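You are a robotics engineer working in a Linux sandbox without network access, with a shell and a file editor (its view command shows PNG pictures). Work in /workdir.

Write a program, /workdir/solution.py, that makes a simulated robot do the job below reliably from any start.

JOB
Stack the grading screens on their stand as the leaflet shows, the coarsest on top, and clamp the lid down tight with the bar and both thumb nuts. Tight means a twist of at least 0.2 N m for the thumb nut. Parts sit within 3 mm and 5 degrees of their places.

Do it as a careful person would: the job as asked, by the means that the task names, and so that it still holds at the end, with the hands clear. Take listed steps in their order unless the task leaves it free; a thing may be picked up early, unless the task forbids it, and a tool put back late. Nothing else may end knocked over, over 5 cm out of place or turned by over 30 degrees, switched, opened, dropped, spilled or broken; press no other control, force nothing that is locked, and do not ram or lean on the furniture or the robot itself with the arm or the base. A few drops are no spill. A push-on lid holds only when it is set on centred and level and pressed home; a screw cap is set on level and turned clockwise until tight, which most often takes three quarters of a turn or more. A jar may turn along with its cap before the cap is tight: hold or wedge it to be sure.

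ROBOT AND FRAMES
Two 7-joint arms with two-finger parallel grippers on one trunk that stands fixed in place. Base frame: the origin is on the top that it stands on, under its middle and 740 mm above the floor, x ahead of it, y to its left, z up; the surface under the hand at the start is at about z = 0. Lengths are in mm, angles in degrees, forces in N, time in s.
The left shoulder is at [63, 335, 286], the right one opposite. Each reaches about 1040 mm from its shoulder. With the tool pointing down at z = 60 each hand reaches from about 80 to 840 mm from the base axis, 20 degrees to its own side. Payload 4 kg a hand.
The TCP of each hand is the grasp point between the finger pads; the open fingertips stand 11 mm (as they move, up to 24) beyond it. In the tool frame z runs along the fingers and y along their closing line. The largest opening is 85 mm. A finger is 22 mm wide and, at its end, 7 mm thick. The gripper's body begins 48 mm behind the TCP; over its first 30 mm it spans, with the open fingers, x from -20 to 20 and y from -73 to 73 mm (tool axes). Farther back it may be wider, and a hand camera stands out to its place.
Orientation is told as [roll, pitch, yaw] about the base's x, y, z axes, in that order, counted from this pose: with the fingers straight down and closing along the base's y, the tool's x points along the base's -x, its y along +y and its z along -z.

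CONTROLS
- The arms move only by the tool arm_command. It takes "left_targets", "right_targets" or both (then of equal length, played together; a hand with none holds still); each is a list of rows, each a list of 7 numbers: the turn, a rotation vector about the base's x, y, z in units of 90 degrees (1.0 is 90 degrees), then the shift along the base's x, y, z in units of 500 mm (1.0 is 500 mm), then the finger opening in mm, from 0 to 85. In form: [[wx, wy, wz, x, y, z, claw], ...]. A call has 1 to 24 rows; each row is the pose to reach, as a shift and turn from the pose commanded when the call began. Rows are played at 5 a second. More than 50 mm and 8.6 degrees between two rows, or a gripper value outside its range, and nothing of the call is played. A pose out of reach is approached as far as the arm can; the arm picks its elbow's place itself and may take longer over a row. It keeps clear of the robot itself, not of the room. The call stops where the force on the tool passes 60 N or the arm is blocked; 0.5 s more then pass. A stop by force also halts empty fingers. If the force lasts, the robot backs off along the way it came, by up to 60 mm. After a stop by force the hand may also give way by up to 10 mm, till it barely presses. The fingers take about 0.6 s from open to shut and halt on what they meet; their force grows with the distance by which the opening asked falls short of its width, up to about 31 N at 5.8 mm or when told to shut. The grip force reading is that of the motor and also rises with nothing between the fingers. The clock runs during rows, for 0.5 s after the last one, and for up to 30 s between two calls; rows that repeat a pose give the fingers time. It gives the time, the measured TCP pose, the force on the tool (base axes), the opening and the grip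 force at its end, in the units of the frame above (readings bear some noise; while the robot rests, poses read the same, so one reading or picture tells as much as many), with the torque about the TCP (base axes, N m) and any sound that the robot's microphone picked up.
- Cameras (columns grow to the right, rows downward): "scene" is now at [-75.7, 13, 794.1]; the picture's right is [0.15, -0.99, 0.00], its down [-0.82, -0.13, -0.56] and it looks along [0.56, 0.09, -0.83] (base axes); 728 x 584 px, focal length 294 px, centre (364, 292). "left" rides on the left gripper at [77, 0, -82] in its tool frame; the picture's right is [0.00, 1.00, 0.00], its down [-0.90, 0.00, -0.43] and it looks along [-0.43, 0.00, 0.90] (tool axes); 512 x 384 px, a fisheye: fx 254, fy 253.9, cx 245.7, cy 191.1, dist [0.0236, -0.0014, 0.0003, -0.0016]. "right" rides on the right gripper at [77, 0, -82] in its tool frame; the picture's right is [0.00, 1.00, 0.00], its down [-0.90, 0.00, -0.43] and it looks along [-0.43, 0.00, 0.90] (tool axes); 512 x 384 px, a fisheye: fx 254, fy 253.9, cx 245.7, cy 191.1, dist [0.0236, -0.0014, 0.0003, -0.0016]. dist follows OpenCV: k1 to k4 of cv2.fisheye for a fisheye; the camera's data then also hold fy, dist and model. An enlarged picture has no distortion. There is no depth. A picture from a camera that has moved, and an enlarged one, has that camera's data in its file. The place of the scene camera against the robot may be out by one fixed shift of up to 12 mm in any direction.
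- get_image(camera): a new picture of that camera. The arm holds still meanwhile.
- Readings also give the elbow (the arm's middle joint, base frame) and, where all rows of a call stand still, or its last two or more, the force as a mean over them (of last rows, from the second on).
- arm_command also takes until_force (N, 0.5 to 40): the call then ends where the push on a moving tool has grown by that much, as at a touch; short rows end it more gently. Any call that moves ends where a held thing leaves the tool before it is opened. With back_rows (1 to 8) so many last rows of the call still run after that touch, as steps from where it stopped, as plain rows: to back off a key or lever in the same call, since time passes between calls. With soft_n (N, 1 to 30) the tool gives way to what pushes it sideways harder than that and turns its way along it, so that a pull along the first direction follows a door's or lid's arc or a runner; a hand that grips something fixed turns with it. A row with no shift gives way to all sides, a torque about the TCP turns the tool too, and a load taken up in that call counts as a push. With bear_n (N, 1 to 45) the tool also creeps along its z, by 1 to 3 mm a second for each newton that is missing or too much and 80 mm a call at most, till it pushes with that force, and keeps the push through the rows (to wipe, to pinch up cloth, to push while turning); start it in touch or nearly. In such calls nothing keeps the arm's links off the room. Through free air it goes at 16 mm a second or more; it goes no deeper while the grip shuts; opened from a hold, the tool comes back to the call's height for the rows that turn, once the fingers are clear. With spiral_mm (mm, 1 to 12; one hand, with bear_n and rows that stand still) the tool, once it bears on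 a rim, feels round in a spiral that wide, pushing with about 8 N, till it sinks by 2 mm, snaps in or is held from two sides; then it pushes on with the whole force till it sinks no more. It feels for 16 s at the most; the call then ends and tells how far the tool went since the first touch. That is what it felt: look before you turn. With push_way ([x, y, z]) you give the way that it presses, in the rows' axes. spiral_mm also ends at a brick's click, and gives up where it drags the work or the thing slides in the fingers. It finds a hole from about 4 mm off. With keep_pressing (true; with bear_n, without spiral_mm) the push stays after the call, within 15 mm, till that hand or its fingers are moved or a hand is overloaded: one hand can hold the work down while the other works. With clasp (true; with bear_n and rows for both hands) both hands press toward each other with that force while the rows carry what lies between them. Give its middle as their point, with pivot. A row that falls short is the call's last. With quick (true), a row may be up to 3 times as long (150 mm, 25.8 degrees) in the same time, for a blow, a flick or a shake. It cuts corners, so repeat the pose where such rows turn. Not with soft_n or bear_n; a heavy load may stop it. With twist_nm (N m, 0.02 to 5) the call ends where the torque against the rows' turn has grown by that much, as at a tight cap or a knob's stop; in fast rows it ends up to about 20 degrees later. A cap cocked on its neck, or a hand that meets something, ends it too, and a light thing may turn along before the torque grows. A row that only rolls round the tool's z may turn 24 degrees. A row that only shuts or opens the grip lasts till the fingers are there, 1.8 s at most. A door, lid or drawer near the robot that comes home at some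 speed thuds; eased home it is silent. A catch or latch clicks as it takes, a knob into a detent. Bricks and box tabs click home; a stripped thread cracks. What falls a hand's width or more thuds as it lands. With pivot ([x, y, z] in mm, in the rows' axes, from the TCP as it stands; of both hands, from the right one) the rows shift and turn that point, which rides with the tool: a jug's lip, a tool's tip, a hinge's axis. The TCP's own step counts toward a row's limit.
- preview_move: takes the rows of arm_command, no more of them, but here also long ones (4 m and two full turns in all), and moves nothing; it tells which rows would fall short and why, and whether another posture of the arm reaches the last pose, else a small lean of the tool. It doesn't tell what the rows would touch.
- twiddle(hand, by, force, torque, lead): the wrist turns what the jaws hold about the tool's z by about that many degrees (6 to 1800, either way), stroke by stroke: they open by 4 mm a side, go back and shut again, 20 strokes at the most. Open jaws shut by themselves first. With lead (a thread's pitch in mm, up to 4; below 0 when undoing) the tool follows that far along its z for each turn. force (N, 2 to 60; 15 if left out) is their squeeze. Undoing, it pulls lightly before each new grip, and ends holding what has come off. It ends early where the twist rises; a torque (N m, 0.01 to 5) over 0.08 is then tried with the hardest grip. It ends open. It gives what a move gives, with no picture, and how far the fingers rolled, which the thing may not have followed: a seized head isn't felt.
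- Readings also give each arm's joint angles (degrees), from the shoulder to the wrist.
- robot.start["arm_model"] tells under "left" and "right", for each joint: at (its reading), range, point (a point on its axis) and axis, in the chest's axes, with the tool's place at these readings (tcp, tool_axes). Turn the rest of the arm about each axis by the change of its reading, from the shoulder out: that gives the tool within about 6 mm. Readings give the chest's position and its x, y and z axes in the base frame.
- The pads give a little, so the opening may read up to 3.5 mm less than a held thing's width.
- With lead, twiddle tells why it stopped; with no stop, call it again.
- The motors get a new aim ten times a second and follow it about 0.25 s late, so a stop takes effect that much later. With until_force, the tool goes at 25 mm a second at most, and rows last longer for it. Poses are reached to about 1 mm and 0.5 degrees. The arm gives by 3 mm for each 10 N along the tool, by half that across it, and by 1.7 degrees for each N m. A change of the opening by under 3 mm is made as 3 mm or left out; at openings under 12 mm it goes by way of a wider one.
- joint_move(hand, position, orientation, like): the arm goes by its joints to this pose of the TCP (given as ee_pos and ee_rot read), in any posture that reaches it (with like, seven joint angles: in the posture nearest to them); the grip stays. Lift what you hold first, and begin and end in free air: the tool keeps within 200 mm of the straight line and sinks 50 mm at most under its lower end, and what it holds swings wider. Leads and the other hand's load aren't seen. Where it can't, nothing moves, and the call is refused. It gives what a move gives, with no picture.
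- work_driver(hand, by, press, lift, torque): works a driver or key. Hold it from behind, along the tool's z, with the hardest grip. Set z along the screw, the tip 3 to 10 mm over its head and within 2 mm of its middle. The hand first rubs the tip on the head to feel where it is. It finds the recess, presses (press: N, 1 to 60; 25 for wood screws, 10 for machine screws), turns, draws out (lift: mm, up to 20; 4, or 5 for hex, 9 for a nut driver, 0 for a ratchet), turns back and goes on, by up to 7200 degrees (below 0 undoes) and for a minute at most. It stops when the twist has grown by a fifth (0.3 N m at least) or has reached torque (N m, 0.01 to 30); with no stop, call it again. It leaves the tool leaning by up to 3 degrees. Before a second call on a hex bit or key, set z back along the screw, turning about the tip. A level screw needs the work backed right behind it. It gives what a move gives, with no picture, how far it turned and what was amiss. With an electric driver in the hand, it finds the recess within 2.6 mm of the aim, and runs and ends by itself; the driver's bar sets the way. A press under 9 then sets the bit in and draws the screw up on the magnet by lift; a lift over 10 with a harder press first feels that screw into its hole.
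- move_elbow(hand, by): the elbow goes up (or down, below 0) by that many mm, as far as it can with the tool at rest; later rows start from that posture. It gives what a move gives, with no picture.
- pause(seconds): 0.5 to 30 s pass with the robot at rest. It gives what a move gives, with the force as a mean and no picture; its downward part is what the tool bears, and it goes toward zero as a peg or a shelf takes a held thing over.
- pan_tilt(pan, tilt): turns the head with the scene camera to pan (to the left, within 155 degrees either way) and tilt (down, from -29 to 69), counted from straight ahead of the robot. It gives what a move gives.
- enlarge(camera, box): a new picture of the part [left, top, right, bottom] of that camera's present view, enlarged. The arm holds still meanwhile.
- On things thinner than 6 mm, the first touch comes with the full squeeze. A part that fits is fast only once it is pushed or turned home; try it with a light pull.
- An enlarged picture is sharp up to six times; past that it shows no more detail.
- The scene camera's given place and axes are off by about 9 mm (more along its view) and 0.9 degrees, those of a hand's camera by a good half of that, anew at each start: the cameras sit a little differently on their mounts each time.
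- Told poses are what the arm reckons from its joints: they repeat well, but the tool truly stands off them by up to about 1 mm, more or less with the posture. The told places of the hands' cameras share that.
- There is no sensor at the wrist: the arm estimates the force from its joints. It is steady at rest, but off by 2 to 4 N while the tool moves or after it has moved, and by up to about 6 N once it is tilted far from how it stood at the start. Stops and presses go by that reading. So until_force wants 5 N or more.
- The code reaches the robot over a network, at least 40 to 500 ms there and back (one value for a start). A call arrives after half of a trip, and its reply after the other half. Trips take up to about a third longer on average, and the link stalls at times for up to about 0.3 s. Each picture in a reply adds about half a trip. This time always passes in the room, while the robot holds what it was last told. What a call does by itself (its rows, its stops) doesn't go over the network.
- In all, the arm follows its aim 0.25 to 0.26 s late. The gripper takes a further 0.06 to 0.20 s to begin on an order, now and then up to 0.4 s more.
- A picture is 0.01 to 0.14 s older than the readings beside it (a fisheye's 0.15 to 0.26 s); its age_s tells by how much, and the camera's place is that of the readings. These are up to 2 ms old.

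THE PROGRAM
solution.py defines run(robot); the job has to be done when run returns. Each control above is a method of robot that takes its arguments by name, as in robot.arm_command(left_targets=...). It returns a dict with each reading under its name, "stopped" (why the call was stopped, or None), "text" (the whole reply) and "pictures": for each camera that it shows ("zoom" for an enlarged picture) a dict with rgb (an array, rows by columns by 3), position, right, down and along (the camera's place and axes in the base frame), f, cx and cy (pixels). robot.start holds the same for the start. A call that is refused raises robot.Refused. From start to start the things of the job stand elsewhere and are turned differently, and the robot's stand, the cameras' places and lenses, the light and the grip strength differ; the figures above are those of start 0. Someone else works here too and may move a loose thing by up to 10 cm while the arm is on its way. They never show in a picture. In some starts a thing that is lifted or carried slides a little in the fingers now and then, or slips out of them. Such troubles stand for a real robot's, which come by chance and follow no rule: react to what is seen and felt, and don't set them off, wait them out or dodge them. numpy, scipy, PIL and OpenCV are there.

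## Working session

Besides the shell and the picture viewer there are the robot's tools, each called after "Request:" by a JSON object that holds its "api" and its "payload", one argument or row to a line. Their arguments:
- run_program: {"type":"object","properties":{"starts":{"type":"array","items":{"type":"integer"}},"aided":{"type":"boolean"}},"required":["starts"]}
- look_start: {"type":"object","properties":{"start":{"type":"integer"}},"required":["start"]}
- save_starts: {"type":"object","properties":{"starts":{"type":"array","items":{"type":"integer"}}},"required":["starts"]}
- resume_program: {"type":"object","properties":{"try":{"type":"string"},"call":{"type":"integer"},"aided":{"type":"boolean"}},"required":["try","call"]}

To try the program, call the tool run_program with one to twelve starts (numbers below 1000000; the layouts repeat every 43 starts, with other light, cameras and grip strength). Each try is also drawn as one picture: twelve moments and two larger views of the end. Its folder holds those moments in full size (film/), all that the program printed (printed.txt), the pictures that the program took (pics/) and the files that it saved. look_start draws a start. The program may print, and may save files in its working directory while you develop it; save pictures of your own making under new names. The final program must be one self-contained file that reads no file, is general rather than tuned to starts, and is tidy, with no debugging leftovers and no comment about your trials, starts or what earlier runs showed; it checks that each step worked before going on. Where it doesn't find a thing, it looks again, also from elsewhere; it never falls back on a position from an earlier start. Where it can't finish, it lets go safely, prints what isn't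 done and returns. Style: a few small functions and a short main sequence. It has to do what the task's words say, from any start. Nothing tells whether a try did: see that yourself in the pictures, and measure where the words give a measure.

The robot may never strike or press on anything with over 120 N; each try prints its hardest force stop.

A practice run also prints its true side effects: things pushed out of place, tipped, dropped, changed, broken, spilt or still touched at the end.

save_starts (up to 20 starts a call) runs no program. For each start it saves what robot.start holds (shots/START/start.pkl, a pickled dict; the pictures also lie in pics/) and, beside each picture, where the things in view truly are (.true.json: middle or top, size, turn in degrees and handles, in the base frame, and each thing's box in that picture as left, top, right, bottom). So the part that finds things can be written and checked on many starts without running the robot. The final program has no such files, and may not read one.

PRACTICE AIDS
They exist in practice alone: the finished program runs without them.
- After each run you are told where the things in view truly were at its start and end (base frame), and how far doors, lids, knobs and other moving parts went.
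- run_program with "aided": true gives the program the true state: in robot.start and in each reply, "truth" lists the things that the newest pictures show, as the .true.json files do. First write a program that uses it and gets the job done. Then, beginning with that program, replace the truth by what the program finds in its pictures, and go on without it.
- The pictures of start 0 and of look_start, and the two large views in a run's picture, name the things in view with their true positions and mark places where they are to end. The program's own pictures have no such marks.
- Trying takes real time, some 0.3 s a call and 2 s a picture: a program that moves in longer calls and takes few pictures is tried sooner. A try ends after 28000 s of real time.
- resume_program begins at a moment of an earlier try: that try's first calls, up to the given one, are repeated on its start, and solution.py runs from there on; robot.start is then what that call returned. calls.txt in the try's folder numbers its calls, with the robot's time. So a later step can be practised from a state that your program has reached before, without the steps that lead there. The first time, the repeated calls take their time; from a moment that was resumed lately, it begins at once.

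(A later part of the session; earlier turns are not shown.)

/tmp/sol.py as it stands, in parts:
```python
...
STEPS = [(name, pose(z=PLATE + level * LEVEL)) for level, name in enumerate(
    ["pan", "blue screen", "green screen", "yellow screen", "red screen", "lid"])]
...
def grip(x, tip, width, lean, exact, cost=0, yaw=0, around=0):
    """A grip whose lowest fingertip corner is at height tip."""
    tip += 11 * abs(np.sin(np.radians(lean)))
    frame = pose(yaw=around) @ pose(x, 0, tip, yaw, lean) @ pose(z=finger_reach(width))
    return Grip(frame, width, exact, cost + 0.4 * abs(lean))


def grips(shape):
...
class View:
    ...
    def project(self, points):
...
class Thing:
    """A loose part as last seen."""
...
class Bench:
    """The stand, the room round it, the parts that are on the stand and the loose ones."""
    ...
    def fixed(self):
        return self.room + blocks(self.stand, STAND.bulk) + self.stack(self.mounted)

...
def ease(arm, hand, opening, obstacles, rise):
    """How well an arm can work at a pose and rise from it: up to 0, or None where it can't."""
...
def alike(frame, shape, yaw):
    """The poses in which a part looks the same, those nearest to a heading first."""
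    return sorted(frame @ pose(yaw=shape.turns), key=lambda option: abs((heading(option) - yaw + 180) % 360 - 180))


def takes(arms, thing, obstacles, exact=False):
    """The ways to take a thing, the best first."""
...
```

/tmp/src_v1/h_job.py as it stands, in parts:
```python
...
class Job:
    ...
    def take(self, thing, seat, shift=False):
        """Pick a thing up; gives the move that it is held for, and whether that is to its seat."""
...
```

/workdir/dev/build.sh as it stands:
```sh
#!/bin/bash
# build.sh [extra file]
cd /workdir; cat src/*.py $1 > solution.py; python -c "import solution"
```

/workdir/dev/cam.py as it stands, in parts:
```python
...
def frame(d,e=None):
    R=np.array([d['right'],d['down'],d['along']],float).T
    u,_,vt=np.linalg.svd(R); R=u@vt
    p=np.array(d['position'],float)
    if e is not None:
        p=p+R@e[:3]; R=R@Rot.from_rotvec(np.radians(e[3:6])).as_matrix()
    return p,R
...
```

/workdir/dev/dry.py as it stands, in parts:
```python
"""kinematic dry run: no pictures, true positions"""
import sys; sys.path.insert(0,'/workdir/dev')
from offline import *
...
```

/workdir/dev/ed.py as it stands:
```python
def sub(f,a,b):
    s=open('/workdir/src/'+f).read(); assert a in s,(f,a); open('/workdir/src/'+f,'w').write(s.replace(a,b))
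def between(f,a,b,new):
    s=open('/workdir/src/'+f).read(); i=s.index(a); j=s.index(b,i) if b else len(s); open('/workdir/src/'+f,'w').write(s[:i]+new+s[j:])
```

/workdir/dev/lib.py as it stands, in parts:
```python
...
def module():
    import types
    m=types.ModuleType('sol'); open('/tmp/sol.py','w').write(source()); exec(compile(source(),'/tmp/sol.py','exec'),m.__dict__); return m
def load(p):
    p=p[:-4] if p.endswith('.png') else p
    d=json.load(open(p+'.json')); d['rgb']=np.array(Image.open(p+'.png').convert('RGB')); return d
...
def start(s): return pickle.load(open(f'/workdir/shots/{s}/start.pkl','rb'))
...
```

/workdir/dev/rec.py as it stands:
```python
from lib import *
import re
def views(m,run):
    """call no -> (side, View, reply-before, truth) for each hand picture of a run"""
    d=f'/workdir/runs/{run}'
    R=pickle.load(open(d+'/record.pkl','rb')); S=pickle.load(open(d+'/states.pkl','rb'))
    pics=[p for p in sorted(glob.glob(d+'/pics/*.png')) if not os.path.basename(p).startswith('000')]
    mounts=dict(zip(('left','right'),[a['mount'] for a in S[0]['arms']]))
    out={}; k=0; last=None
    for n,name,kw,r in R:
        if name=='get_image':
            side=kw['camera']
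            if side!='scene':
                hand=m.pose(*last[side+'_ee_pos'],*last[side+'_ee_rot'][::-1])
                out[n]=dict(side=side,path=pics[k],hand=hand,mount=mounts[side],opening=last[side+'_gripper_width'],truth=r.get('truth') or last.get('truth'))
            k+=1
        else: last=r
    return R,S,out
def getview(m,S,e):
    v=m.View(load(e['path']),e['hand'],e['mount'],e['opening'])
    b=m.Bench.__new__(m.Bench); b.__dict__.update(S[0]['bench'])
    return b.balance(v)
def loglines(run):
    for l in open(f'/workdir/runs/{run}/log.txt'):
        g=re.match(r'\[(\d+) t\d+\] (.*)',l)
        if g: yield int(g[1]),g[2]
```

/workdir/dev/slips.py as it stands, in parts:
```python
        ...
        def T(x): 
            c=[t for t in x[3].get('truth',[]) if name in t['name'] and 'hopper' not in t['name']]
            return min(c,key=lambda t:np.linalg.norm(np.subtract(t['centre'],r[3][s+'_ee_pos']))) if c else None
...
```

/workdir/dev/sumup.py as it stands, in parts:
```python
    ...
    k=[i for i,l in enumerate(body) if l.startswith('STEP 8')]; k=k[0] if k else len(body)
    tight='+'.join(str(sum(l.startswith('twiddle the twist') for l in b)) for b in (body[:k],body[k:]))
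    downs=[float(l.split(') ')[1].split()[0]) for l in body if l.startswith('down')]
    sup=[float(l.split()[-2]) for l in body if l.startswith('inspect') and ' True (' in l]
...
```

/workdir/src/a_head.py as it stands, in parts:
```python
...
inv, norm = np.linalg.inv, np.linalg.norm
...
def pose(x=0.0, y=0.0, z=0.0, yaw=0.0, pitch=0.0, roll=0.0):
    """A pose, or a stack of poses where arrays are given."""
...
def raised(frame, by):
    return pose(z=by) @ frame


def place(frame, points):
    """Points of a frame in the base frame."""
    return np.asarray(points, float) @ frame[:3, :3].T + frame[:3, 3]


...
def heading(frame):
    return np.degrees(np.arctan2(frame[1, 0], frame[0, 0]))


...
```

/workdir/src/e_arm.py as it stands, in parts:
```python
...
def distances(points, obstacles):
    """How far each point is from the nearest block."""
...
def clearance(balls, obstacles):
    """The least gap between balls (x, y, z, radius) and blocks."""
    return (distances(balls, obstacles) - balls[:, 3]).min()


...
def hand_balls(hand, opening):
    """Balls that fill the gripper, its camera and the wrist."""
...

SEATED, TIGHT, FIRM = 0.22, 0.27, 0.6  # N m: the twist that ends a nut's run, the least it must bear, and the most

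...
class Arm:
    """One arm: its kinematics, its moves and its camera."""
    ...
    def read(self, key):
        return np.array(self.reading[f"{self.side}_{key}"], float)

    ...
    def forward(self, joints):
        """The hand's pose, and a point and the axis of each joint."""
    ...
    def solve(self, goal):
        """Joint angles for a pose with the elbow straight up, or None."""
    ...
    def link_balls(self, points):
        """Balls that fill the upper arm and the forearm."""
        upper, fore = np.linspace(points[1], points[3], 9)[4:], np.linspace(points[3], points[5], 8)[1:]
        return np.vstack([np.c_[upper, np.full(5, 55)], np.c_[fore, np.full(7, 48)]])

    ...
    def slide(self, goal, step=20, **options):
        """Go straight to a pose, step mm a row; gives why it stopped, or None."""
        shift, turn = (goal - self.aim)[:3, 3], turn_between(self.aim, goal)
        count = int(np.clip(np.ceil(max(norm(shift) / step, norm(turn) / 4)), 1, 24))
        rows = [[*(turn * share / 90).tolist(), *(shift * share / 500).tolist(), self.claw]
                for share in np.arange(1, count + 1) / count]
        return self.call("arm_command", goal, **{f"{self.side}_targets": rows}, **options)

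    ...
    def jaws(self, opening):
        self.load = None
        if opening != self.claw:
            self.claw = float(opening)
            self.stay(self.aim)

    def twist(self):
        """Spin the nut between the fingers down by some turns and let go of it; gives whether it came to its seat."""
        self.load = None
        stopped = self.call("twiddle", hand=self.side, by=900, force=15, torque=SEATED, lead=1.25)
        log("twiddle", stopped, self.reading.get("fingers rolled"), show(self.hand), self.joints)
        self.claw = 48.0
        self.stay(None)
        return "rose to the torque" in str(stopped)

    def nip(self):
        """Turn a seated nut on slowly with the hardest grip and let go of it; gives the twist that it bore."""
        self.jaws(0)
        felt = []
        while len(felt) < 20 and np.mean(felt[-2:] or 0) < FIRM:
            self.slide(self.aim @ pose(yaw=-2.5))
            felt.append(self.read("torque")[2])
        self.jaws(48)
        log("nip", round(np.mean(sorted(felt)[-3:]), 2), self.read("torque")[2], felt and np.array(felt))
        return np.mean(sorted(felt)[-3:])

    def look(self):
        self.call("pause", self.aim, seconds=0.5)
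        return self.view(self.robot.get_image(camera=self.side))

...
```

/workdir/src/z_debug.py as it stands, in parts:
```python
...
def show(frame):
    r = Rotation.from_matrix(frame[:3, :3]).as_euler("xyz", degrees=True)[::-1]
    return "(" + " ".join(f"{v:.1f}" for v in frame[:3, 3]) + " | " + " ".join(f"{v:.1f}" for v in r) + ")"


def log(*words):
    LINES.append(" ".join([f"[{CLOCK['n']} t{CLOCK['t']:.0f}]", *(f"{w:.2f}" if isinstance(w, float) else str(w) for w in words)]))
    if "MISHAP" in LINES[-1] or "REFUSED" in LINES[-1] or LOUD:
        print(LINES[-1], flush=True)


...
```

```bash
cd /workdir; python - <<'E'
import sys; sys.path.insert(0,'/workdir/dev')
from ed import *
between('e_arm.py','    def nip(self','    def look(self','''    def roll(self):
        """Turn the hand a little clockwise; gives the twist that it reads then."""
        self.slide(self.aim @ pose(yaw=-2.5))
        return self.read("torque")[2]

    def nip(self):
        """Turn a seated nut on slowly with the hardest grip and let go of it; gives the twist that it bore."""
        idle, felt = np.mean([self.roll() for _ in range(6)]), []
        self.jaws(0)
        while len(felt) < 20 and np.mean(felt[-2:] or 0) < FIRM:
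            felt.append(self.roll() - idle)
        self.jaws(48)
        log("nip", round(np.mean(sorted(felt)[-3:]), 2), idle, self.read("torque")[2], felt and np.array(felt))
        return np.mean(sorted(felt)[-3:])

''')
sub('e_arm.py','''SEATED, TIGHT, FIRM = 0.22, 0.27, 0.6  # N m: the twist that ends a nut's run, the least it must bear, and the most''','''TIGHT, FIRM = 0.22, 0.6  # N m: the twist that a nut must bear, and the most that it is given''')
sub('e_arm.py','torque=SEATED','torque=TIGHT')
E
dev/build.sh; python - <<'E'
import sys; sys.path.insert(0,'/workdir/dev')
from rec import *
m=module()
run='030_start61'
R=pickle.load(open(f'runs/{run}/record.pkl','rb')); S=pickle.load(open(f'runs/{run}/states.pkl','rb')); st=pickle.load(open(f'runs/{run}/start.pkl','rb'))
rec={n:r for n,_,_,r in R}
print(rec[237]['right_ee_pos'],rec[238]['right_ee_pos'])
print([(t[0],m.show(m.inv(S[8]['bench']['stand'])@t[1]),t[2]) for t in S[8]['things']])
class F: start=st
b=m.Bench.__new__(m.Bench); b.__dict__.update(S[8]['bench'],mounted=m.STEPS[:8],felt=[],things=[])
arms=[m.Arm(F,s) for s in ('left','right')]
for a,k in zip(arms,S[8]['arms']): a.__dict__.update(k)
t=m.Thing('nut',m.pose(471,-380,0))
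for g in m.grips(m.NUT):
    best=max(((m.clearance(m.hand_balls(f@g.frame,47.5),b.fixed()),m.heading(f),m.ease(arms[1],f@g.frame,47.5,b.fixed(),80)) for f in m.alike(t.pose,m.NUT,0)),key=lambda x:x[0])
    print(round(np.degrees(np.arcsin(-g.frame[2,0]))),best)
R,S,V=views(m,run)
ims=[]
for n in sorted(V):
    if 283<=n<=316 or n in (244,):
        e=V[n]; v=getview(m,S,e); p=v.project(np.array([[471,-380,7.]]))[0]
        im=np.array(v.picture['rgb']); 
        if 0<p[0]<512 and 0<p[1]<384:
            im=np.pad(im,((60,60),(60,60),(0,0))); x,y=int(p[0]),int(p[1]); ims.append(cv2.resize(im[y:y+120,x:x+120],(300,300),interpolation=cv2.INTER_CUBIC))
print(len(ims))
ims+=[np.zeros_like(ims[0])]*(-len(ims)%4)
cv2.imwrite('/tmp/a.png',np.vstack([np.hstack(ims[i:i+4]) for i in range(0,len(ims),4)])[...,::-1])
E
```

```text
[482.0, -463.5, 105.1] [494.7, -468.8, 192.5]
[('nut', '(127.1 71.6 0.0 | -180.0 0.0 0.0)', 0.0), ('nut', '(80.0 -20.6 0.0 | -63.0 0.0 0.0)', 0.6840440630912781)]
0 (np.float64(-35.790628033174045), np.float64(0.0), None)
10 (np.float64(-26.812934080332383), np.float64(-105.00000000000001), None)
-10 (np.float64(-25.332702074665292), np.float64(75.0), None)
20 (np.float64(-26.795085401498966), np.float64(135.0), None)
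-20 (np.float64(-17.822532428014497), np.float64(-30.00000000000003), None)
30 (np.float64(-14.85745331839932), np.float64(-105.00000000000001), None)
-30 (np.float64(-0.5187992494642657), np.float64(45.00000000000001), None)
40 (np.float64(-9.363187520747402), np.float64(165.0), None)
-40 (np.float64(4.037901263213573), np.float64(45.00000000000001), np.float64(-16.443148105179638))Traceback (most recent call last):
  File "<stdin>", line 24, in <module>
NameError: name 'cv2' is not defined
```

View /tmp/a.png

```text
The path /tmp/a.png does not exist. Please provide a valid path.
```

```bash
cd /workdir; python - <<'E'
import sys,cv2; sys.path.insert(0,'/workdir/dev')
from rec import *
m=module()
run='030_start61'
R,S,V=views(m,run)
ims=[]
for n in sorted(V):
    if 283<=n<=316 or n in (244,):
        e=V[n]; v=getview(m,S,e); p=v.project(np.array([[471,-380,7.]]))[0]
        im=np.array(v.picture['rgb']); 
        if 0<p[0]<512 and 0<p[1]<384:
            im=np.pad(im,((60,60),(60,60),(0,0))); x,y=int(p[0]),int(p[1]); c=cv2.resize(im[y:y+120,x:x+120],(270,270),interpolation=cv2.INTER_CUBIC)
            cv2.putText(c,str(n)+str(m.place(m.inv(S[8]['bench']['stand']),v.camera[:3,3]).round()),(2,14),0,0.45,(255,0,255)); ims.append(c)
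print(len(ims))
ims+=[np.zeros_like(ims[0])]*(-len(ims)%4)
cv2.imwrite('/tmp/a.png',np.vstack([np.hstack(ims[i:i+4]) for i in range(0,len(ims),4)])[...,::-1])
E
```

```text
9
```

View /tmp/a.png

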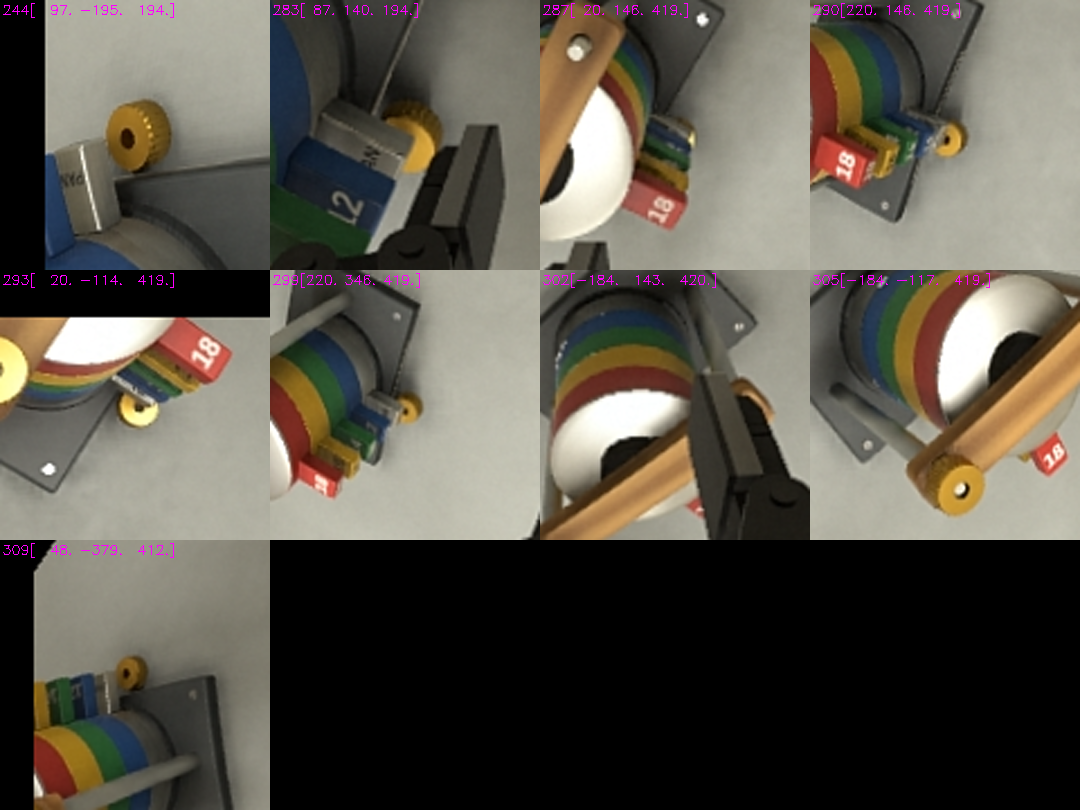

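```bash
cd /workdir; cat > dev/edge.py <<'E'
import sys; sys.path.insert(0,'/workdir/dev')
from rec import *
from multiprocessing import Pool
m=module(); m.log=lambda *a:0
def setup(run,k):
    S=pickle.load(open(f'/workdir/runs/{run}/states.pkl','rb')); st=pickle.load(open(f'/workdir/runs/{run}/start.pkl','rb'))
    class F: start=st
    b=m.Bench.__new__(m.Bench); b.__dict__.update(S[k]['bench'],mounted=m.STEPS[:k],felt=[],things=[])
    arms=[m.Arm(F,s) for s in ('left','right')]
    for a,kept in zip(arms,S[k]['arms']): a.__dict__.update(kept)
    return b,arms
def one(job):
    run,gap=job; b,arms=setup(run,8); d=13.5+gap; out=[]
    sides=dict(front=[(65+d,y) for y in range(-95,96,10)],back=[(-65-d,y) for y in range(-95,96,10)],left=[(x,95+d) for x in range(-65,66,10)],right=[(x,-95-d) for x in range(-65,66,10)])
    for side,P in sides.items():
        s=''
        for x,y in P:
            t=m.Thing('nut',b.stand@m.pose(x,y)); T=m.takes(arms,t,b.fixed())
            s+='X' if not T else str(int(round(np.degrees(np.arccos(min(1,T[0].take[2,2])))/10)))
        out.append(side+' '+s)
    return run,gap,' '.join(out)
if __name__=='__main__':
    with Pool(2) as P:
        for r in P.imap(one,[(r,g) for r in ('030_start60','030_start61','030_start51') for g in (0,8,20)]): print(*r)
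E
OMP_NUM_THREADS=1 python dev/edge.py; python dev/slips.py 2>/dev/null | tail -3; head -30 dev/slips.py
```

```text
030_start60 0 front 1023XXXXXXXXXXXX3201 back 1022222222XXXX332201 left 11222222222211 right 11222222222211
030_start60 8 front 01212XXXXX3XXXX21210 back 00011122222221320000 left 11222222222211 right 11222222222210
030_start60 20 front 00111222X3XX22211100 back 00001111222111000000 left 01122222222110 right 01122222222110
030_start61 0 front 0023XXXXX44XXXXX3211 back 102222222XXXXXXXXX00 left 11222222222211 right 11222222222210
030_start61 8 front 00232XXXX33XXX423210 back 00011122222XXXXX0000 left 11222222222211 right 11222222222210
030_start61 20 front 00011223333332211100 back 00001111111111111110 left 01122222222110 right 01122222222110
030_start51 0 front 11XXXXXXXXXXXXXXXX01 back 1022222222XXXX332201 left 11222222222211 right 11222222222211
030_start51 8 front 0111XXXXXXXXXXXX1110 back 00011122222231110000 left 11222222222211 right 11222222222211
030_start51 20 front 000011XXXXXX22111100 back 00001111222111000000 left 01122222222110 right 01122222222110
import glob,pickle,numpy as np,sys
for d in sorted(glob.glob(f'/workdir/runs/{sys.argv[1]}*')):
    try: R=pickle.load(open(d+'/record.pkl','rb'))
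    except: continue
    L=[l for l in open(d+'/log.txt') if 'slipped' in l]
    for l in L:
        n=int(l[1:].split()[0]); r=[x for x in R if x[0]==n][0]; name=l.split('the ')[1].split(' slipped')[0].split()[0]
        side='left' if 'left' in (r[2].get('hand') or '') else None
        pre=[x for x in R if x[0]<n and 'left_ee_pos' in x[3]][-1]
        mv={s:np.subtract(r[3][s+'_ee_pos'],pre[3][s+'_ee_pos']) for s in('left','right')}; s=max(mv,key=lambda s:np.linalg.norm(mv[s]))
        def T(x): 
            c=[t for t in x[3].get('truth',[]) if name in t['name'] and 'hopper' not in t['name']]
            return min(c,key=lambda t:np.linalg.norm(np.subtract(t['centre'],r[3][s+'_ee_pos']))) if c else None
        a=T(pre); b=[T(x) for x in R if n<x[0]<=n+8 and T(x)]
        print(d.split('/')[-1],n,name,r[1],'rose',mv[s].round(),'->',b and a and (np.subtract(b[-1]['centre'],a['centre']),b[-1]['tilt'],round(b[-1]['yaw']-a['yaw'])))
```

```bash
cd /workdir; cat > /tmp/why.py <<'E'
import sys; sys.path.insert(0,'/workdir/dev')
from edge import *
def one(job):
    run,x,y=job; b,arms=setup(run,8); t=m.Thing('nut',b.stand@m.pose(x,y)); fixed=b.fixed(); out=[]
    for op in (47.5,38):
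        best=(-99,)
        for lean in (20,30,40,50,-20,-30,-40,-50):
            g=m.grip(-4*np.tan(np.radians(lean)),2.5,27.5,lean,False)
            for f in t.pose@m.pose(yaw=np.arange(0,360,7.5)):
                h=f@g.frame; B=m.hand_balls(h,op); d=m.distances(B,fixed)-B[:,3]
                if d.min()>best[0] and any(a.solve(h) is not None and a.solve(m.raised(h,80)) is not None and m.clearance(a.link_balls(a.forward(a.solve(h))[1]),fixed)>13 for a in arms):
                    best=(round(d.min(),1),lean,round(m.heading(m.inv(b.stand)@f)),m.place(m.inv(h),B[d.argmin(),:3]).round().tolist())
        out.append(best)
    return run,x,y,out
with Pool(2) as P:
    for r in P.imap(one,[(r,78.5,y) for r in ('030_start60','030_start51') for y in (0,20,35,45,55,65)]): print(*r)
E
OMP_NUM_THREADS=1 python /tmp/why.py
```

```text
030_start60 78.5 0 [(np.float64(-4.5), -30, -165, [30.0, 0.0, 100.0]), (np.float64(-4.5), -30, -165, [30.0, 0.0, 100.0])]
030_start60 78.5 20 [(np.float64(-7.1), -30, -135, [6.0, -27.0, -16.0]), (np.float64(-8.3), -30, -135, [6.0, -22.0, -18.0])]
030_start60 78.5 35 [(np.float64(-7.1), -30, -135, [6.0, -27.0, -16.0]), (np.float64(-3.0), -30, -173, [7.0, 22.0, -18.0])]
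030_start60 78.5 45 [(np.float64(-1.4), -30, -173, [0.0, 35.0, 17.0]), (np.float64(-0.9), -30, -173, [0.0, 30.0, 15.0])]
030_start60 78.5 55 [(np.float64(-1.4), -30, 180, [0.0, 35.0, 17.0]), (np.float64(1.4), -30, 180, [0.0, 40.0, 40.0])]
030_start60 78.5 65 [(np.float64(3.8), -30, 180, [6.0, 27.0, -16.0]), (np.float64(3.1), -30, 180, [7.0, 23.0, -18.0])]
030_start51 78.5 0 [(np.float64(-7.9), -30, -135, [30.0, 0.0, 100.0]), (np.float64(-8.3), -30, -135, [7.0, -22.0, -18.0])]
030_start51 78.5 20 [(np.float64(-9.4), -20, -128, [6.0, -27.0, -16.0]), (np.float64(-10.0), -30, -112, [-7.0, -22.0, -18.0])]
030_start51 78.5 35 [(np.float64(-7.2), -20, -158, [6.0, 27.0, -16.0]), (np.float64(-5.5), -20, -158, [6.0, -23.0, -18.0])]
030_start51 78.5 45 [(np.float64(-3.7), -20, -165, [6.0, -27.0, -16.0]), (np.float64(-2.9), -20, -165, [6.0, -23.0, -18.0])]
030_start51 78.5 55 [(np.float64(-3.7), -20, -165, [6.0, -27.0, -16.0]), (np.float64(-2.9), -20, -165, [6.0, -22.0, -18.0])]
030_start51 78.5 65 [(np.float64(-3.7), 20, 15, [-6.0, 27.0, -16.0]), (np.float64(-2.9), 20, 15, [-6.0, 22.0, -18.0])]
```

```bash
cd /workdir; python - <<'E'
import re
s=open('dev/sumup.py').read()
s=s.replace("    tight='+'.join(str(sum(l.startswith('twiddle the twist') for l in b)) for b in (body[:k],body[k:]))\n","    tight='/'.join(l.split()[1] for l in body if l.startswith('nip'))\n")
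open('dev/sumup.py','w').write(s)
E
dev/build.sh
```

```text
(no output)
```

Request:
{"api": "run_program", "payload": {
  "starts": [1,17,93,94,95,96,97,98,99,100,101,102],
  "aided": true
}}

```text
start 1: the program ran to its end; ended at 1285 s after 442 calls; force stops 0; side effects: none; picture: runs/031_start1/film.png
truly, at the start (base frame, mm): catch pan middle [458.0, -221.0, 16.0], turned -93.0 degrees; blue grading screen middle [319.0, 195.0, 16.0], turned 66.0 degrees; green grading screen middle [302.0, -377.0, 16.0], turned 95.0 degrees; yellow grading screen middle [642.0, 70.0, 16.0], turned -137.0 degrees; red grading screen middle [219.0, -195.0, 16.0], turned 62.0 degrees; screen lid middle [311.0, 350.0, 12.0], turned -175.0 degrees; clamp bar middle [171.0, 28.0, 7.0], turned -47.0 degrees; thumb nut middle [450.0, 125.0, 7.0], turned -28.0 degrees; thumb nut middle [423.0, -314.0, 7.0], turned 44.0 degrees; grading leaflet middle [640.0, -250.0, 133.0], turned -90.0 degrees
truly, at the end (base frame, mm): catch pan middle [329.0, -10.0, 32.0], turned -90.0 degrees; blue grading screen middle [328.0, -10.0, 58.0], turned -90.0 degrees; green grading screen middle [328.0, -9.0, 84.0], turned -90.0 degrees; yellow grading screen middle [328.0, -10.0, 110.0], turned -90.0 degrees; red grading screen middle [328.0, -10.0, 136.0], turned -90.0 degrees; screen lid middle [346.0, -10.0, 158.0], turned -145.0 degrees; clamp bar middle [346.0, -9.0, 177.0], turned -90.0 degrees; thumb nut middle [346.0, 64.0, 191.0], turned -121.0 degrees; thumb nut middle [346.0, -84.0, 191.0], turned 130.0 degrees; grading leaflet middle [640.0, -250.0, 133.0], turned -90.0 degrees; scrap tray middle [306.0, 490.0, 11.0], turned -90.0 degrees
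[118 t316] MISHAP yellow screen: the fingers met something

start 17: the program ran to its end; ended at 1696 s after 908 calls; force stops 0; side effects: none; picture: runs/031_start17/film.png
truly, at the start (base frame, mm): catch pan middle [442.0, -269.0, 16.0], turned -76.0 degrees; blue grading screen middle [255.0, 189.0, 16.0], turned 113.0 degrees; green grading screen middle [219.0, 6.0, 16.0], turned 152.0 degrees; yellow grading screen middle [559.0, 195.0, 16.0], turned -106.0 degrees; red grading screen middle [258.0, -239.0, 16.0], turned -155.0 degrees; screen lid middle [243.0, 350.0, 12.0], turned 78.0 degrees; clamp bar middle [478.0, -41.0, 7.0], turned -88.0 degrees; thumb nut middle [414.0, 254.0, 7.0], turned 87.0 degrees; thumb nut middle [370.0, -453.0, 7.0], turned 69.0 degrees; grading leaflet middle [643.0, -254.0, 133.0], turned -92.0 degrees
truly, at the end (base frame, mm): catch pan middle [329.0, -10.0, 32.0], turned -89.0 degrees; blue grading screen middle [328.0, -9.0, 58.0], turned -90.0 degrees; green grading screen middle [329.0, -9.0, 84.0], turned -90.0 degrees; yellow grading screen middle [329.0, -10.0, 110.0], turned -90.0 degrees; red grading screen middle [328.0, -9.0, 136.0], turned -90.0 degrees; screen lid middle [346.0, -9.0, 158.0], turned 129.0 degrees; clamp bar middle [346.0, -10.0, 177.0], turned 90.0 degrees; thumb nut middle [346.0, 64.0, 191.0], turned -7.0 degrees; thumb nut middle [346.0, -84.0, 191.0], turned -37.0 degrees; grading leaflet middle [643.0, -254.0, 133.0], turned -92.0 degrees; scrap tray middle [306.0, 490.0, 11.0], turned -90.0 degrees
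[139 t345] MISHAP yellow screen: the yellow screen slipped out of the fingers
[201 t456] MISHAP lid: the lid slipped out of the fingers
Not done: tightening, because the nuts are not felt to bear the twist.

start 93: the program ran to its end; ended at 1127 s after 429 calls; force stops 0; side effects: none; picture: runs/031_start93/film.png
truly, at the start (base frame, mm): catch pan middle [736.0, -379.0, 16.0], turned -116.0 degrees; blue grading screen middle [421.0, -57.0, 16.0], turned -102.0 degrees; green grading screen middle [642.0, -710.0, 16.0], turned -8.0 degrees; yellow grading screen middle [429.0, -382.0, 16.0], turned 69.0 degrees; red grading screen middle [544.0, -549.0, 16.0], turned 95.0 degrees; screen lid middle [319.0, -254.0, 12.0], turned -49.0 degrees; clamp bar middle [598.0, -111.0, 7.0], turned -169.0 degrees; thumb nut middle [480.0, -193.0, 7.0], turned -133.0 degrees; thumb nut middle [909.0, -506.0, 7.0], turned -148.0 degrees
truly, at the end (base frame, mm): catch pan middle [523.0, -340.0, 32.0], turned -45.0 degrees; blue grading screen middle [522.0, -340.0, 58.0], turned -45.0 degrees; green grading screen middle [522.0, -341.0, 84.0], turned -45.0 degrees; yellow grading screen middle [522.0, -341.0, 110.0], turned -45.0 degrees; red grading screen middle [522.0, -341.0, 136.0], turned -45.0 degrees; screen lid middle [534.0, -329.0, 158.0], turned -81.0 degrees; clamp bar middle [535.0, -328.0, 177.0], turned 135.0 degrees; thumb nut middle [482.0, -276.0, 191.0], turned 127.0 degrees; thumb nut middle [587.0, -380.0, 191.0], turned -113.0 degrees; grading leaflet middle [912.0, -290.0, 133.0], turned -45.0 degrees
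[163 t385] MISHAP lid: the lid slipped out of the fingers

start 94: the program ran to its end; ended at 1339 s after 519 calls; force stops 0; side effects: none; picture: runs/031_start94/film.png
truly, at the start (base frame, mm): catch pan middle [408.0, -195.0, 16.0], turned -90.0 degrees; blue grading screen middle [176.0, 165.0, 16.0], turned 5.0 degrees; green grading screen middle [239.0, -278.0, 16.0], turned 112.0 degrees; yellow grading screen middle [486.0, 204.0, 16.0], turned -67.0 degrees; red grading screen middle [148.0, -63.0, 16.0], turned 159.0 degrees; screen lid middle [198.0, 389.0, 12.0], turned -98.0 degrees; clamp bar middle [508.0, 63.0, 7.0], turned 170.0 degrees; thumb nut middle [335.0, 367.0, 7.0], turned -104.0 degrees; thumb nut middle [284.0, -99.0, 7.0], turned 176.0 degrees; grading leaflet middle [597.0, -208.0, 133.0], turned -91.0 degrees
truly, at the end (base frame, mm): catch pan middle [279.0, 41.0, 32.0], turned -91.0 degrees; blue grading screen middle [278.0, 40.0, 58.0], turned -90.0 degrees; green grading screen middle [279.0, 40.0, 84.0], turned -90.0 degrees; yellow grading screen middle [279.0, 40.0, 110.0], turned -90.0 degrees; red grading screen middle [279.0, 40.0, 136.0], turned -90.0 degrees; screen lid middle [296.0, 41.0, 158.0], turned 157.0 degrees; clamp bar middle [295.0, 40.0, 177.0], turned -90.0 degrees; thumb nut middle [296.0, -34.0, 191.0], turned -106.0 degrees; thumb nut middle [296.0, 114.0, 191.0], turned -155.0 degrees; grading leaflet middle [597.0, -208.0, 133.0], turned -91.0 degrees
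[67 t187] MISHAP blue screen: the blue screen isn't where it was
[78 t208] MISHAP blue screen: the blue screen slipped out of the fingers
[268 t618] MISHAP nut: the nut could not be made out
[345 t948] MISHAP nut: the nut slipped out of the fingers

start 95: the program ran to its end; ended at 1006 s after 420 calls; force stops 0; side effects: none; picture: runs/031_start95/film.png
truly, at the start (base frame, mm): catch pan middle [436.0, -189.0, 16.0], turned -90.0 degrees; blue grading screen middle [226.0, 157.0, 16.0], turned 8.0 degrees; green grading screen middle [335.0, -366.0, 16.0], turned 44.0 degrees; yellow grading screen middle [483.0, 267.0, 16.0], turned -98.0 degrees; red grading screen middle [139.0, -65.0, 16.0], turned -18.0 degrees; screen lid middle [223.0, 325.0, 12.0], turned 13.0 degrees; clamp bar middle [505.0, 134.0, 7.0], turned -177.0 degrees; thumb nut middle [363.0, 220.0, 7.0], turned 71.0 degrees; thumb nut middle [469.0, -82.0, 7.0], turned -136.0 degrees; grading leaflet middle [646.0, -263.0, 133.0], turned -89.0 degrees
truly, at the end (base frame, mm): catch pan middle [329.0, -10.0, 32.0], turned -90.0 degrees; blue grading screen middle [328.0, -10.0, 58.0], turned -90.0 degrees; green grading screen middle [329.0, -10.0, 84.0], turned -90.0 degrees; yellow grading screen middle [329.0, -10.0, 110.0], turned -90.0 degrees; red grading screen middle [329.0, -10.0, 136.0], turned -90.0 degrees; screen lid middle [346.0, -9.0, 158.0], turned 28.0 degrees; clamp bar middle [346.0, -10.0, 177.0], turned -90.0 degrees; thumb nut middle [346.0, 64.0, 191.0], turned -24.0 degrees; thumb nut middle [346.0, -84.0, 191.0], turned -7.0 degrees; grading leaflet middle [646.0, -263.0, 133.0], turned -89.0 degrees

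start 96: the program ran to its end; ended at 1192 s after 473 calls; force stops 0; side effects: none; picture: runs/031_start96/film.png
truly, at the start (base frame, mm): catch pan middle [403.0, -160.0, 16.0], turned -95.0 degrees; blue grading screen middle [127.0, 124.0, 16.0], turned 142.0 degrees; green grading screen middle [229.0, -317.0, 16.0], turned -69.0 degrees; yellow grading screen middle [503.0, 236.0, 16.0], turned 64.0 degrees; red grading screen middle [174.0, -135.0, 16.0], turned -106.0 degrees; screen lid middle [374.0, 400.0, 12.0], turned -173.0 degrees; clamp bar middle [510.0, 74.0, 7.0], turned 165.0 degrees; thumb nut middle [311.0, 232.0, 7.0], turned -7.0 degrees; thumb nut middle [423.0, -386.0, 7.0], turned 129.0 degrees; grading leaflet middle [595.0, -195.0, 133.0], turned -89.0 degrees
truly, at the end (base frame, mm): catch pan middle [279.0, 40.0, 32.0], turned -90.0 degrees; blue grading screen middle [279.0, 41.0, 58.0], turned -90.0 degrees; green grading screen middle [278.0, 40.0, 84.0], turned -90.0 degrees; yellow grading screen middle [278.0, 41.0, 110.0], turned -90.0 degrees; red grading screen middle [278.0, 41.0, 136.0], turned -90.0 degrees; screen lid middle [296.0, 41.0, 158.0], turned 158.0 degrees; clamp bar middle [296.0, 40.0, 177.0], turned -90.0 degrees; thumb nut middle [296.0, 114.0, 191.0], turned -101.0 degrees; thumb nut middle [296.0, -34.0, 191.0], turned 22.0 degrees; scrap tray middle [256.0, 540.0, 11.0], turned -90.0 degrees; grading leaflet middle [595.0, -195.0, 133.0], turned -89.0 degrees; burr nut middle [226.0, 720.0, 7.0], turned -90.0 degrees; hopper lid middle [416.0, 680.0, 14.0], turned -90.0 degrees
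[202 t446] MISHAP bar: the bar could not be made out

start 97: the program ran to its end; ended at 1177 s after 434 calls; force stops 0; side effects: none; picture: runs/031_start97/film.png
truly, at the start (base frame, mm): catch pan middle [459.0, -195.0, 16.0], turned -90.0 degrees; blue grading screen middle [281.0, 168.0, 16.0], turned -96.0 degrees; green grading screen middle [229.0, -307.0, 16.0], turned -51.0 degrees; yellow grading screen middle [523.0, 222.0, 16.0], turned 41.0 degrees; red grading screen middle [183.0, -72.0, 16.0], turned -106.0 degrees; screen lid middle [254.0, 311.0, 12.0], turned -89.0 degrees; clamp bar middle [534.0, 32.0, 7.0], turned -18.0 degrees; thumb nut middle [399.0, 181.0, 7.0], turned -73.0 degrees; thumb nut middle [326.0, -141.0, 7.0], turned -141.0 degrees; grading leaflet middle [640.0, -250.0, 133.0], turned -90.0 degrees
truly, at the end (base frame, mm): catch pan middle [329.0, -10.0, 32.0], turned -90.0 degrees; blue grading screen middle [328.0, -10.0, 58.0], turned -90.0 degrees; green grading screen middle [328.0, -10.0, 84.0], turned -90.0 degrees; yellow grading screen middle [329.0, -10.0, 110.0], turned -90.0 degrees; red grading screen middle [329.0, -10.0, 136.0], turned -90.0 degrees; screen lid middle [346.0, -10.0, 158.0], turned -60.0 degrees; clamp bar middle [347.0, -10.0, 177.0], turned -90.0 degrees; thumb nut middle [346.0, -84.0, 191.0], turned -141.0 degrees; thumb nut middle [346.0, 64.0, 191.0], turned -103.0 degrees; grading leaflet middle [640.0, -250.0, 133.0], turned -90.0 degrees

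start 98: the program ran to its end; ended at 1070 s after 429 calls; force stops 0; side effects: none; picture: runs/031_start98/film.png
truly, at the start (base frame, mm): catch pan middle [403.0, -396.0, 16.0], turned -108.0 degrees; blue grading screen middle [173.0, -46.0, 16.0], turned 78.0 degrees; green grading screen middle [346.0, -564.0, 16.0], turned 109.0 degrees; yellow grading screen middle [497.0, 0.0, 16.0], turned 174.0 degrees; red grading screen middle [226.0, -391.0, 16.0], turned 166.0 degrees; screen lid middle [301.0, 137.0, 12.0], turned 161.0 degrees; clamp bar middle [511.0, -157.0, 7.0], turned 36.0 degrees; thumb nut middle [387.0, -77.0, 7.0], turned 89.0 degrees; thumb nut middle [157.0, -561.0, 7.0], turned 85.0 degrees; grading leaflet middle [640.0, -450.0, 133.0], turned -90.0 degrees
truly, at the end (base frame, mm): catch pan middle [328.0, -210.0, 32.0], turned -90.0 degrees; blue grading screen middle [328.0, -209.0, 58.0], turned -90.0 degrees; green grading screen middle [328.0, -210.0, 84.0], turned -90.0 degrees; yellow grading screen middle [329.0, -211.0, 110.0], turned -90.0 degrees; red grading screen middle [329.0, -210.0, 136.0], turned -90.0 degrees; screen lid middle [346.0, -210.0, 158.0], turned 173.0 degrees; clamp bar middle [346.0, -210.0, 177.0], turned -90.0 degrees; thumb nut middle [346.0, -136.0, 191.0], turned -24.0 degrees; thumb nut middle [346.0, -284.0, 191.0], turned 137.0 degrees; grading leaflet middle [640.0, -450.0, 133.0], turned -90.0 degrees

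start 99: the program ran to its end; ended at 1084 s after 441 calls; force stops 0; side effects: none; picture: runs/031_start99/film.png
truly, at the start (base frame, mm): catch pan middle [453.0, -212.0, 16.0], turned -94.0 degrees; blue grading screen middle [216.0, 124.0, 16.0], turned -56.0 degrees; green grading screen middle [214.0, -344.0, 16.0], turned 21.0 degrees; yellow grading screen middle [477.0, 200.0, 16.0], turned 71.0 degrees; red grading screen middle [151.0, -88.0, 16.0], turned 150.0 degrees; screen lid middle [211.0, 331.0, 12.0], turned 39.0 degrees; clamp bar middle [472.0, -1.0, 7.0], turned -90.0 degrees; thumb nut middle [410.0, 362.0, 7.0], turned -22.0 degrees; thumb nut middle [431.0, -395.0, 7.0], turned -146.0 degrees; grading leaflet middle [642.0, -250.0, 133.0], turned -91.0 degrees
truly, at the end (base frame, mm): catch pan middle [329.0, -10.0, 32.0], turned -90.0 degrees; blue grading screen middle [328.0, -10.0, 58.0], turned -90.0 degrees; green grading screen middle [328.0, -10.0, 84.0], turned -90.0 degrees; yellow grading screen middle [329.0, -10.0, 110.0], turned -90.0 degrees; red grading screen middle [328.0, -10.0, 136.0], turned -90.0 degrees; screen lid middle [346.0, -10.0, 158.0], turned 54.0 degrees; clamp bar middle [346.0, -10.0, 177.0], turned -90.0 degrees; thumb nut middle [346.0, 64.0, 191.0], turned 58.0 degrees; thumb nut middle [346.0, -84.0, 191.0], turned -111.0 degrees; grading leaflet middle [642.0, -250.0, 133.0], turned -91.0 degrees; scrap tray middle [306.0, 490.0, 11.0], turned -90.0 degrees
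[98 t224] MISHAP green screen: the green screen slipped out of the fingers

start 100: the program ran to its end; ended at 1201 s after 491 calls; force stops 0; side effects: none; picture: runs/031_start100/film.png
truly, at the start (base frame, mm): catch pan middle [427.0, -275.0, 16.0], turned 9.0 degrees; blue grading screen middle [268.0, 191.0, 16.0], turned 85.0 degrees; green grading screen middle [268.0, -325.0, 16.0], turned 157.0 degrees; yellow grading screen middle [526.0, 211.0, 16.0], turned -27.0 degrees; red grading screen middle [161.0, -4.0, 16.0], turned -153.0 degrees; screen lid middle [305.0, 335.0, 12.0], turned 103.0 degrees; clamp bar middle [473.0, -64.0, 7.0], turned -97.0 degrees; thumb nut middle [408.0, 148.0, 7.0], turned 171.0 degrees; thumb nut middle [319.0, -158.0, 7.0], turned 103.0 degrees; grading leaflet middle [620.0, -246.0, 133.0], turned -91.0 degrees
truly, at the end (base frame, mm): catch pan middle [329.0, -10.0, 32.0], turned -90.0 degrees; blue grading screen middle [329.0, -10.0, 58.0], turned -90.0 degrees; green grading screen middle [329.0, -10.0, 84.0], turned -90.0 degrees; yellow grading screen middle [329.0, -10.0, 110.0], turned -90.0 degrees; red grading screen middle [329.0, -10.0, 136.0], turned -90.0 degrees; screen lid middle [346.0, -10.0, 158.0], turned 133.0 degrees; clamp bar middle [346.0, -10.0, 177.0], turned 90.0 degrees; thumb nut middle [346.0, 64.0, 191.0], turned 78.0 degrees; thumb nut middle [346.0, -84.0, 191.0], turned -115.0 degrees; grading leaflet middle [620.0, -246.0, 133.0], turned -91.0 degrees
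[84 t224] MISHAP blue screen: the blue screen could not be made out
[177 t424] MISHAP red screen: the red screen slipped out of the fingers

start 101: the program ran to its end; ended at 1199 s after 449 calls; force stops 0; side effects: none; picture: runs/031_start101/film.png
truly, at the start (base frame, mm): catch pan middle [745.0, -379.0, 16.0], turned -45.0 degrees; blue grading screen middle [340.0, -390.0, 16.0], turned -108.0 degrees; green grading screen middle [647.0, -660.0, 16.0], turned 93.0 degrees; yellow grading screen middle [513.0, -2.0, 16.0], turned -59.0 degrees; red grading screen middle [469.0, -506.0, 16.0], turned 131.0 degrees; screen lid middle [272.0, -123.0, 12.0], turned 129.0 degrees; clamp bar middle [595.0, -218.0, 7.0], turned 151.0 degrees; thumb nut middle [261.0, -288.0, 7.0], turned 13.0 degrees; thumb nut middle [815.0, -557.0, 7.0], turned -5.0 degrees; worn ring burr middle [407.0, 223.0, 11.0], turned -45.0 degrees
truly, at the end (base frame, mm): catch pan middle [523.0, -340.0, 32.0], turned -45.0 degrees; blue grading screen middle [522.0, -341.0, 58.0], turned -45.0 degrees; green grading screen middle [522.0, -341.0, 84.0], turned -45.0 degrees; yellow grading screen middle [522.0, -341.0, 110.0], turned -45.0 degrees; red grading screen middle [522.0, -341.0, 136.0], turned -45.0 degrees; screen lid middle [534.0, -328.0, 158.0], turned 159.0 degrees; clamp bar middle [535.0, -328.0, 177.0], turned -45.0 degrees; thumb nut middle [482.0, -276.0, 191.0], turned -83.0 degrees; thumb nut middle [587.0, -380.0, 191.0], turned -45.0 degrees; grading leaflet middle [912.0, -290.0, 133.0], turned -45.0 degrees; hopper lid middle [167.0, 209.0, 14.0], turned -45.0 degrees; worn ring burr middle [407.0, 223.0, 11.0], turned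 -45.0 degrees; worn cone burr middle [365.0, 266.0, 11.0], turned -45.0 degrees; scrap tray middle [153.0, -3.0, 11.0], turned -45.0 degrees; grinder leaflet middle [169.0, 452.0, 133.0], turned -45.0 degrees
[186 t426] REFUSED 0 4
[186 t426] REFUSED 3 4

start 102: the program ran to its end; ended at 1169 s after 464 calls; force stops 0; side effects: none; picture: runs/031_start102/film.png
truly, at the start (base frame, mm): catch pan middle [406.0, -209.0, 16.0], turned 127.0 degrees; blue grading screen middle [294.0, 175.0, 16.0], turned -90.0 degrees; green grading screen middle [217.0, -343.0, 16.0], turned 64.0 degrees; yellow grading screen middle [584.0, 239.0, 16.0], turned 132.0 degrees; red grading screen middle [185.0, 26.0, 16.0], turned 171.0 degrees; screen lid middle [383.0, 301.0, 12.0], turned -89.0 degrees; clamp bar middle [483.0, 38.0, 7.0], turned -86.0 degrees; thumb nut middle [114.0, 232.0, 7.0], turned -177.0 degrees; thumb nut middle [241.0, -188.0, 7.0], turned 30.0 degrees; grading leaflet middle [623.0, -246.0, 133.0], turned -89.0 degrees
truly, at the end (base frame, mm): catch pan middle [329.0, -10.0, 32.0], turned -90.0 degrees; blue grading screen middle [329.0, -10.0, 58.0], turned -90.0 degrees; green grading screen middle [330.0, -10.0, 84.0], turned -90.0 degrees; yellow grading screen middle [329.0, -10.0, 110.0], turned -90.0 degrees; red grading screen middle [329.0, -10.0, 136.0], turned -90.0 degrees; screen lid middle [346.0, -10.0, 158.0], turned -119.0 degrees; clamp bar middle [346.0, -10.0, 177.0], turned -90.0 degrees; thumb nut middle [346.0, -84.0, 191.0], turned -125.0 degrees; thumb nut middle [346.0, 64.0, 191.0], turned 113.0 degrees; grading leaflet middle [623.0, -246.0, 133.0], turned -89.0 degrees; scrap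 tray middle [306.0, 490.0, 11.0], turned -90.0 degrees
[175 t414] MISHAP lid: the fingers missed the lid
```

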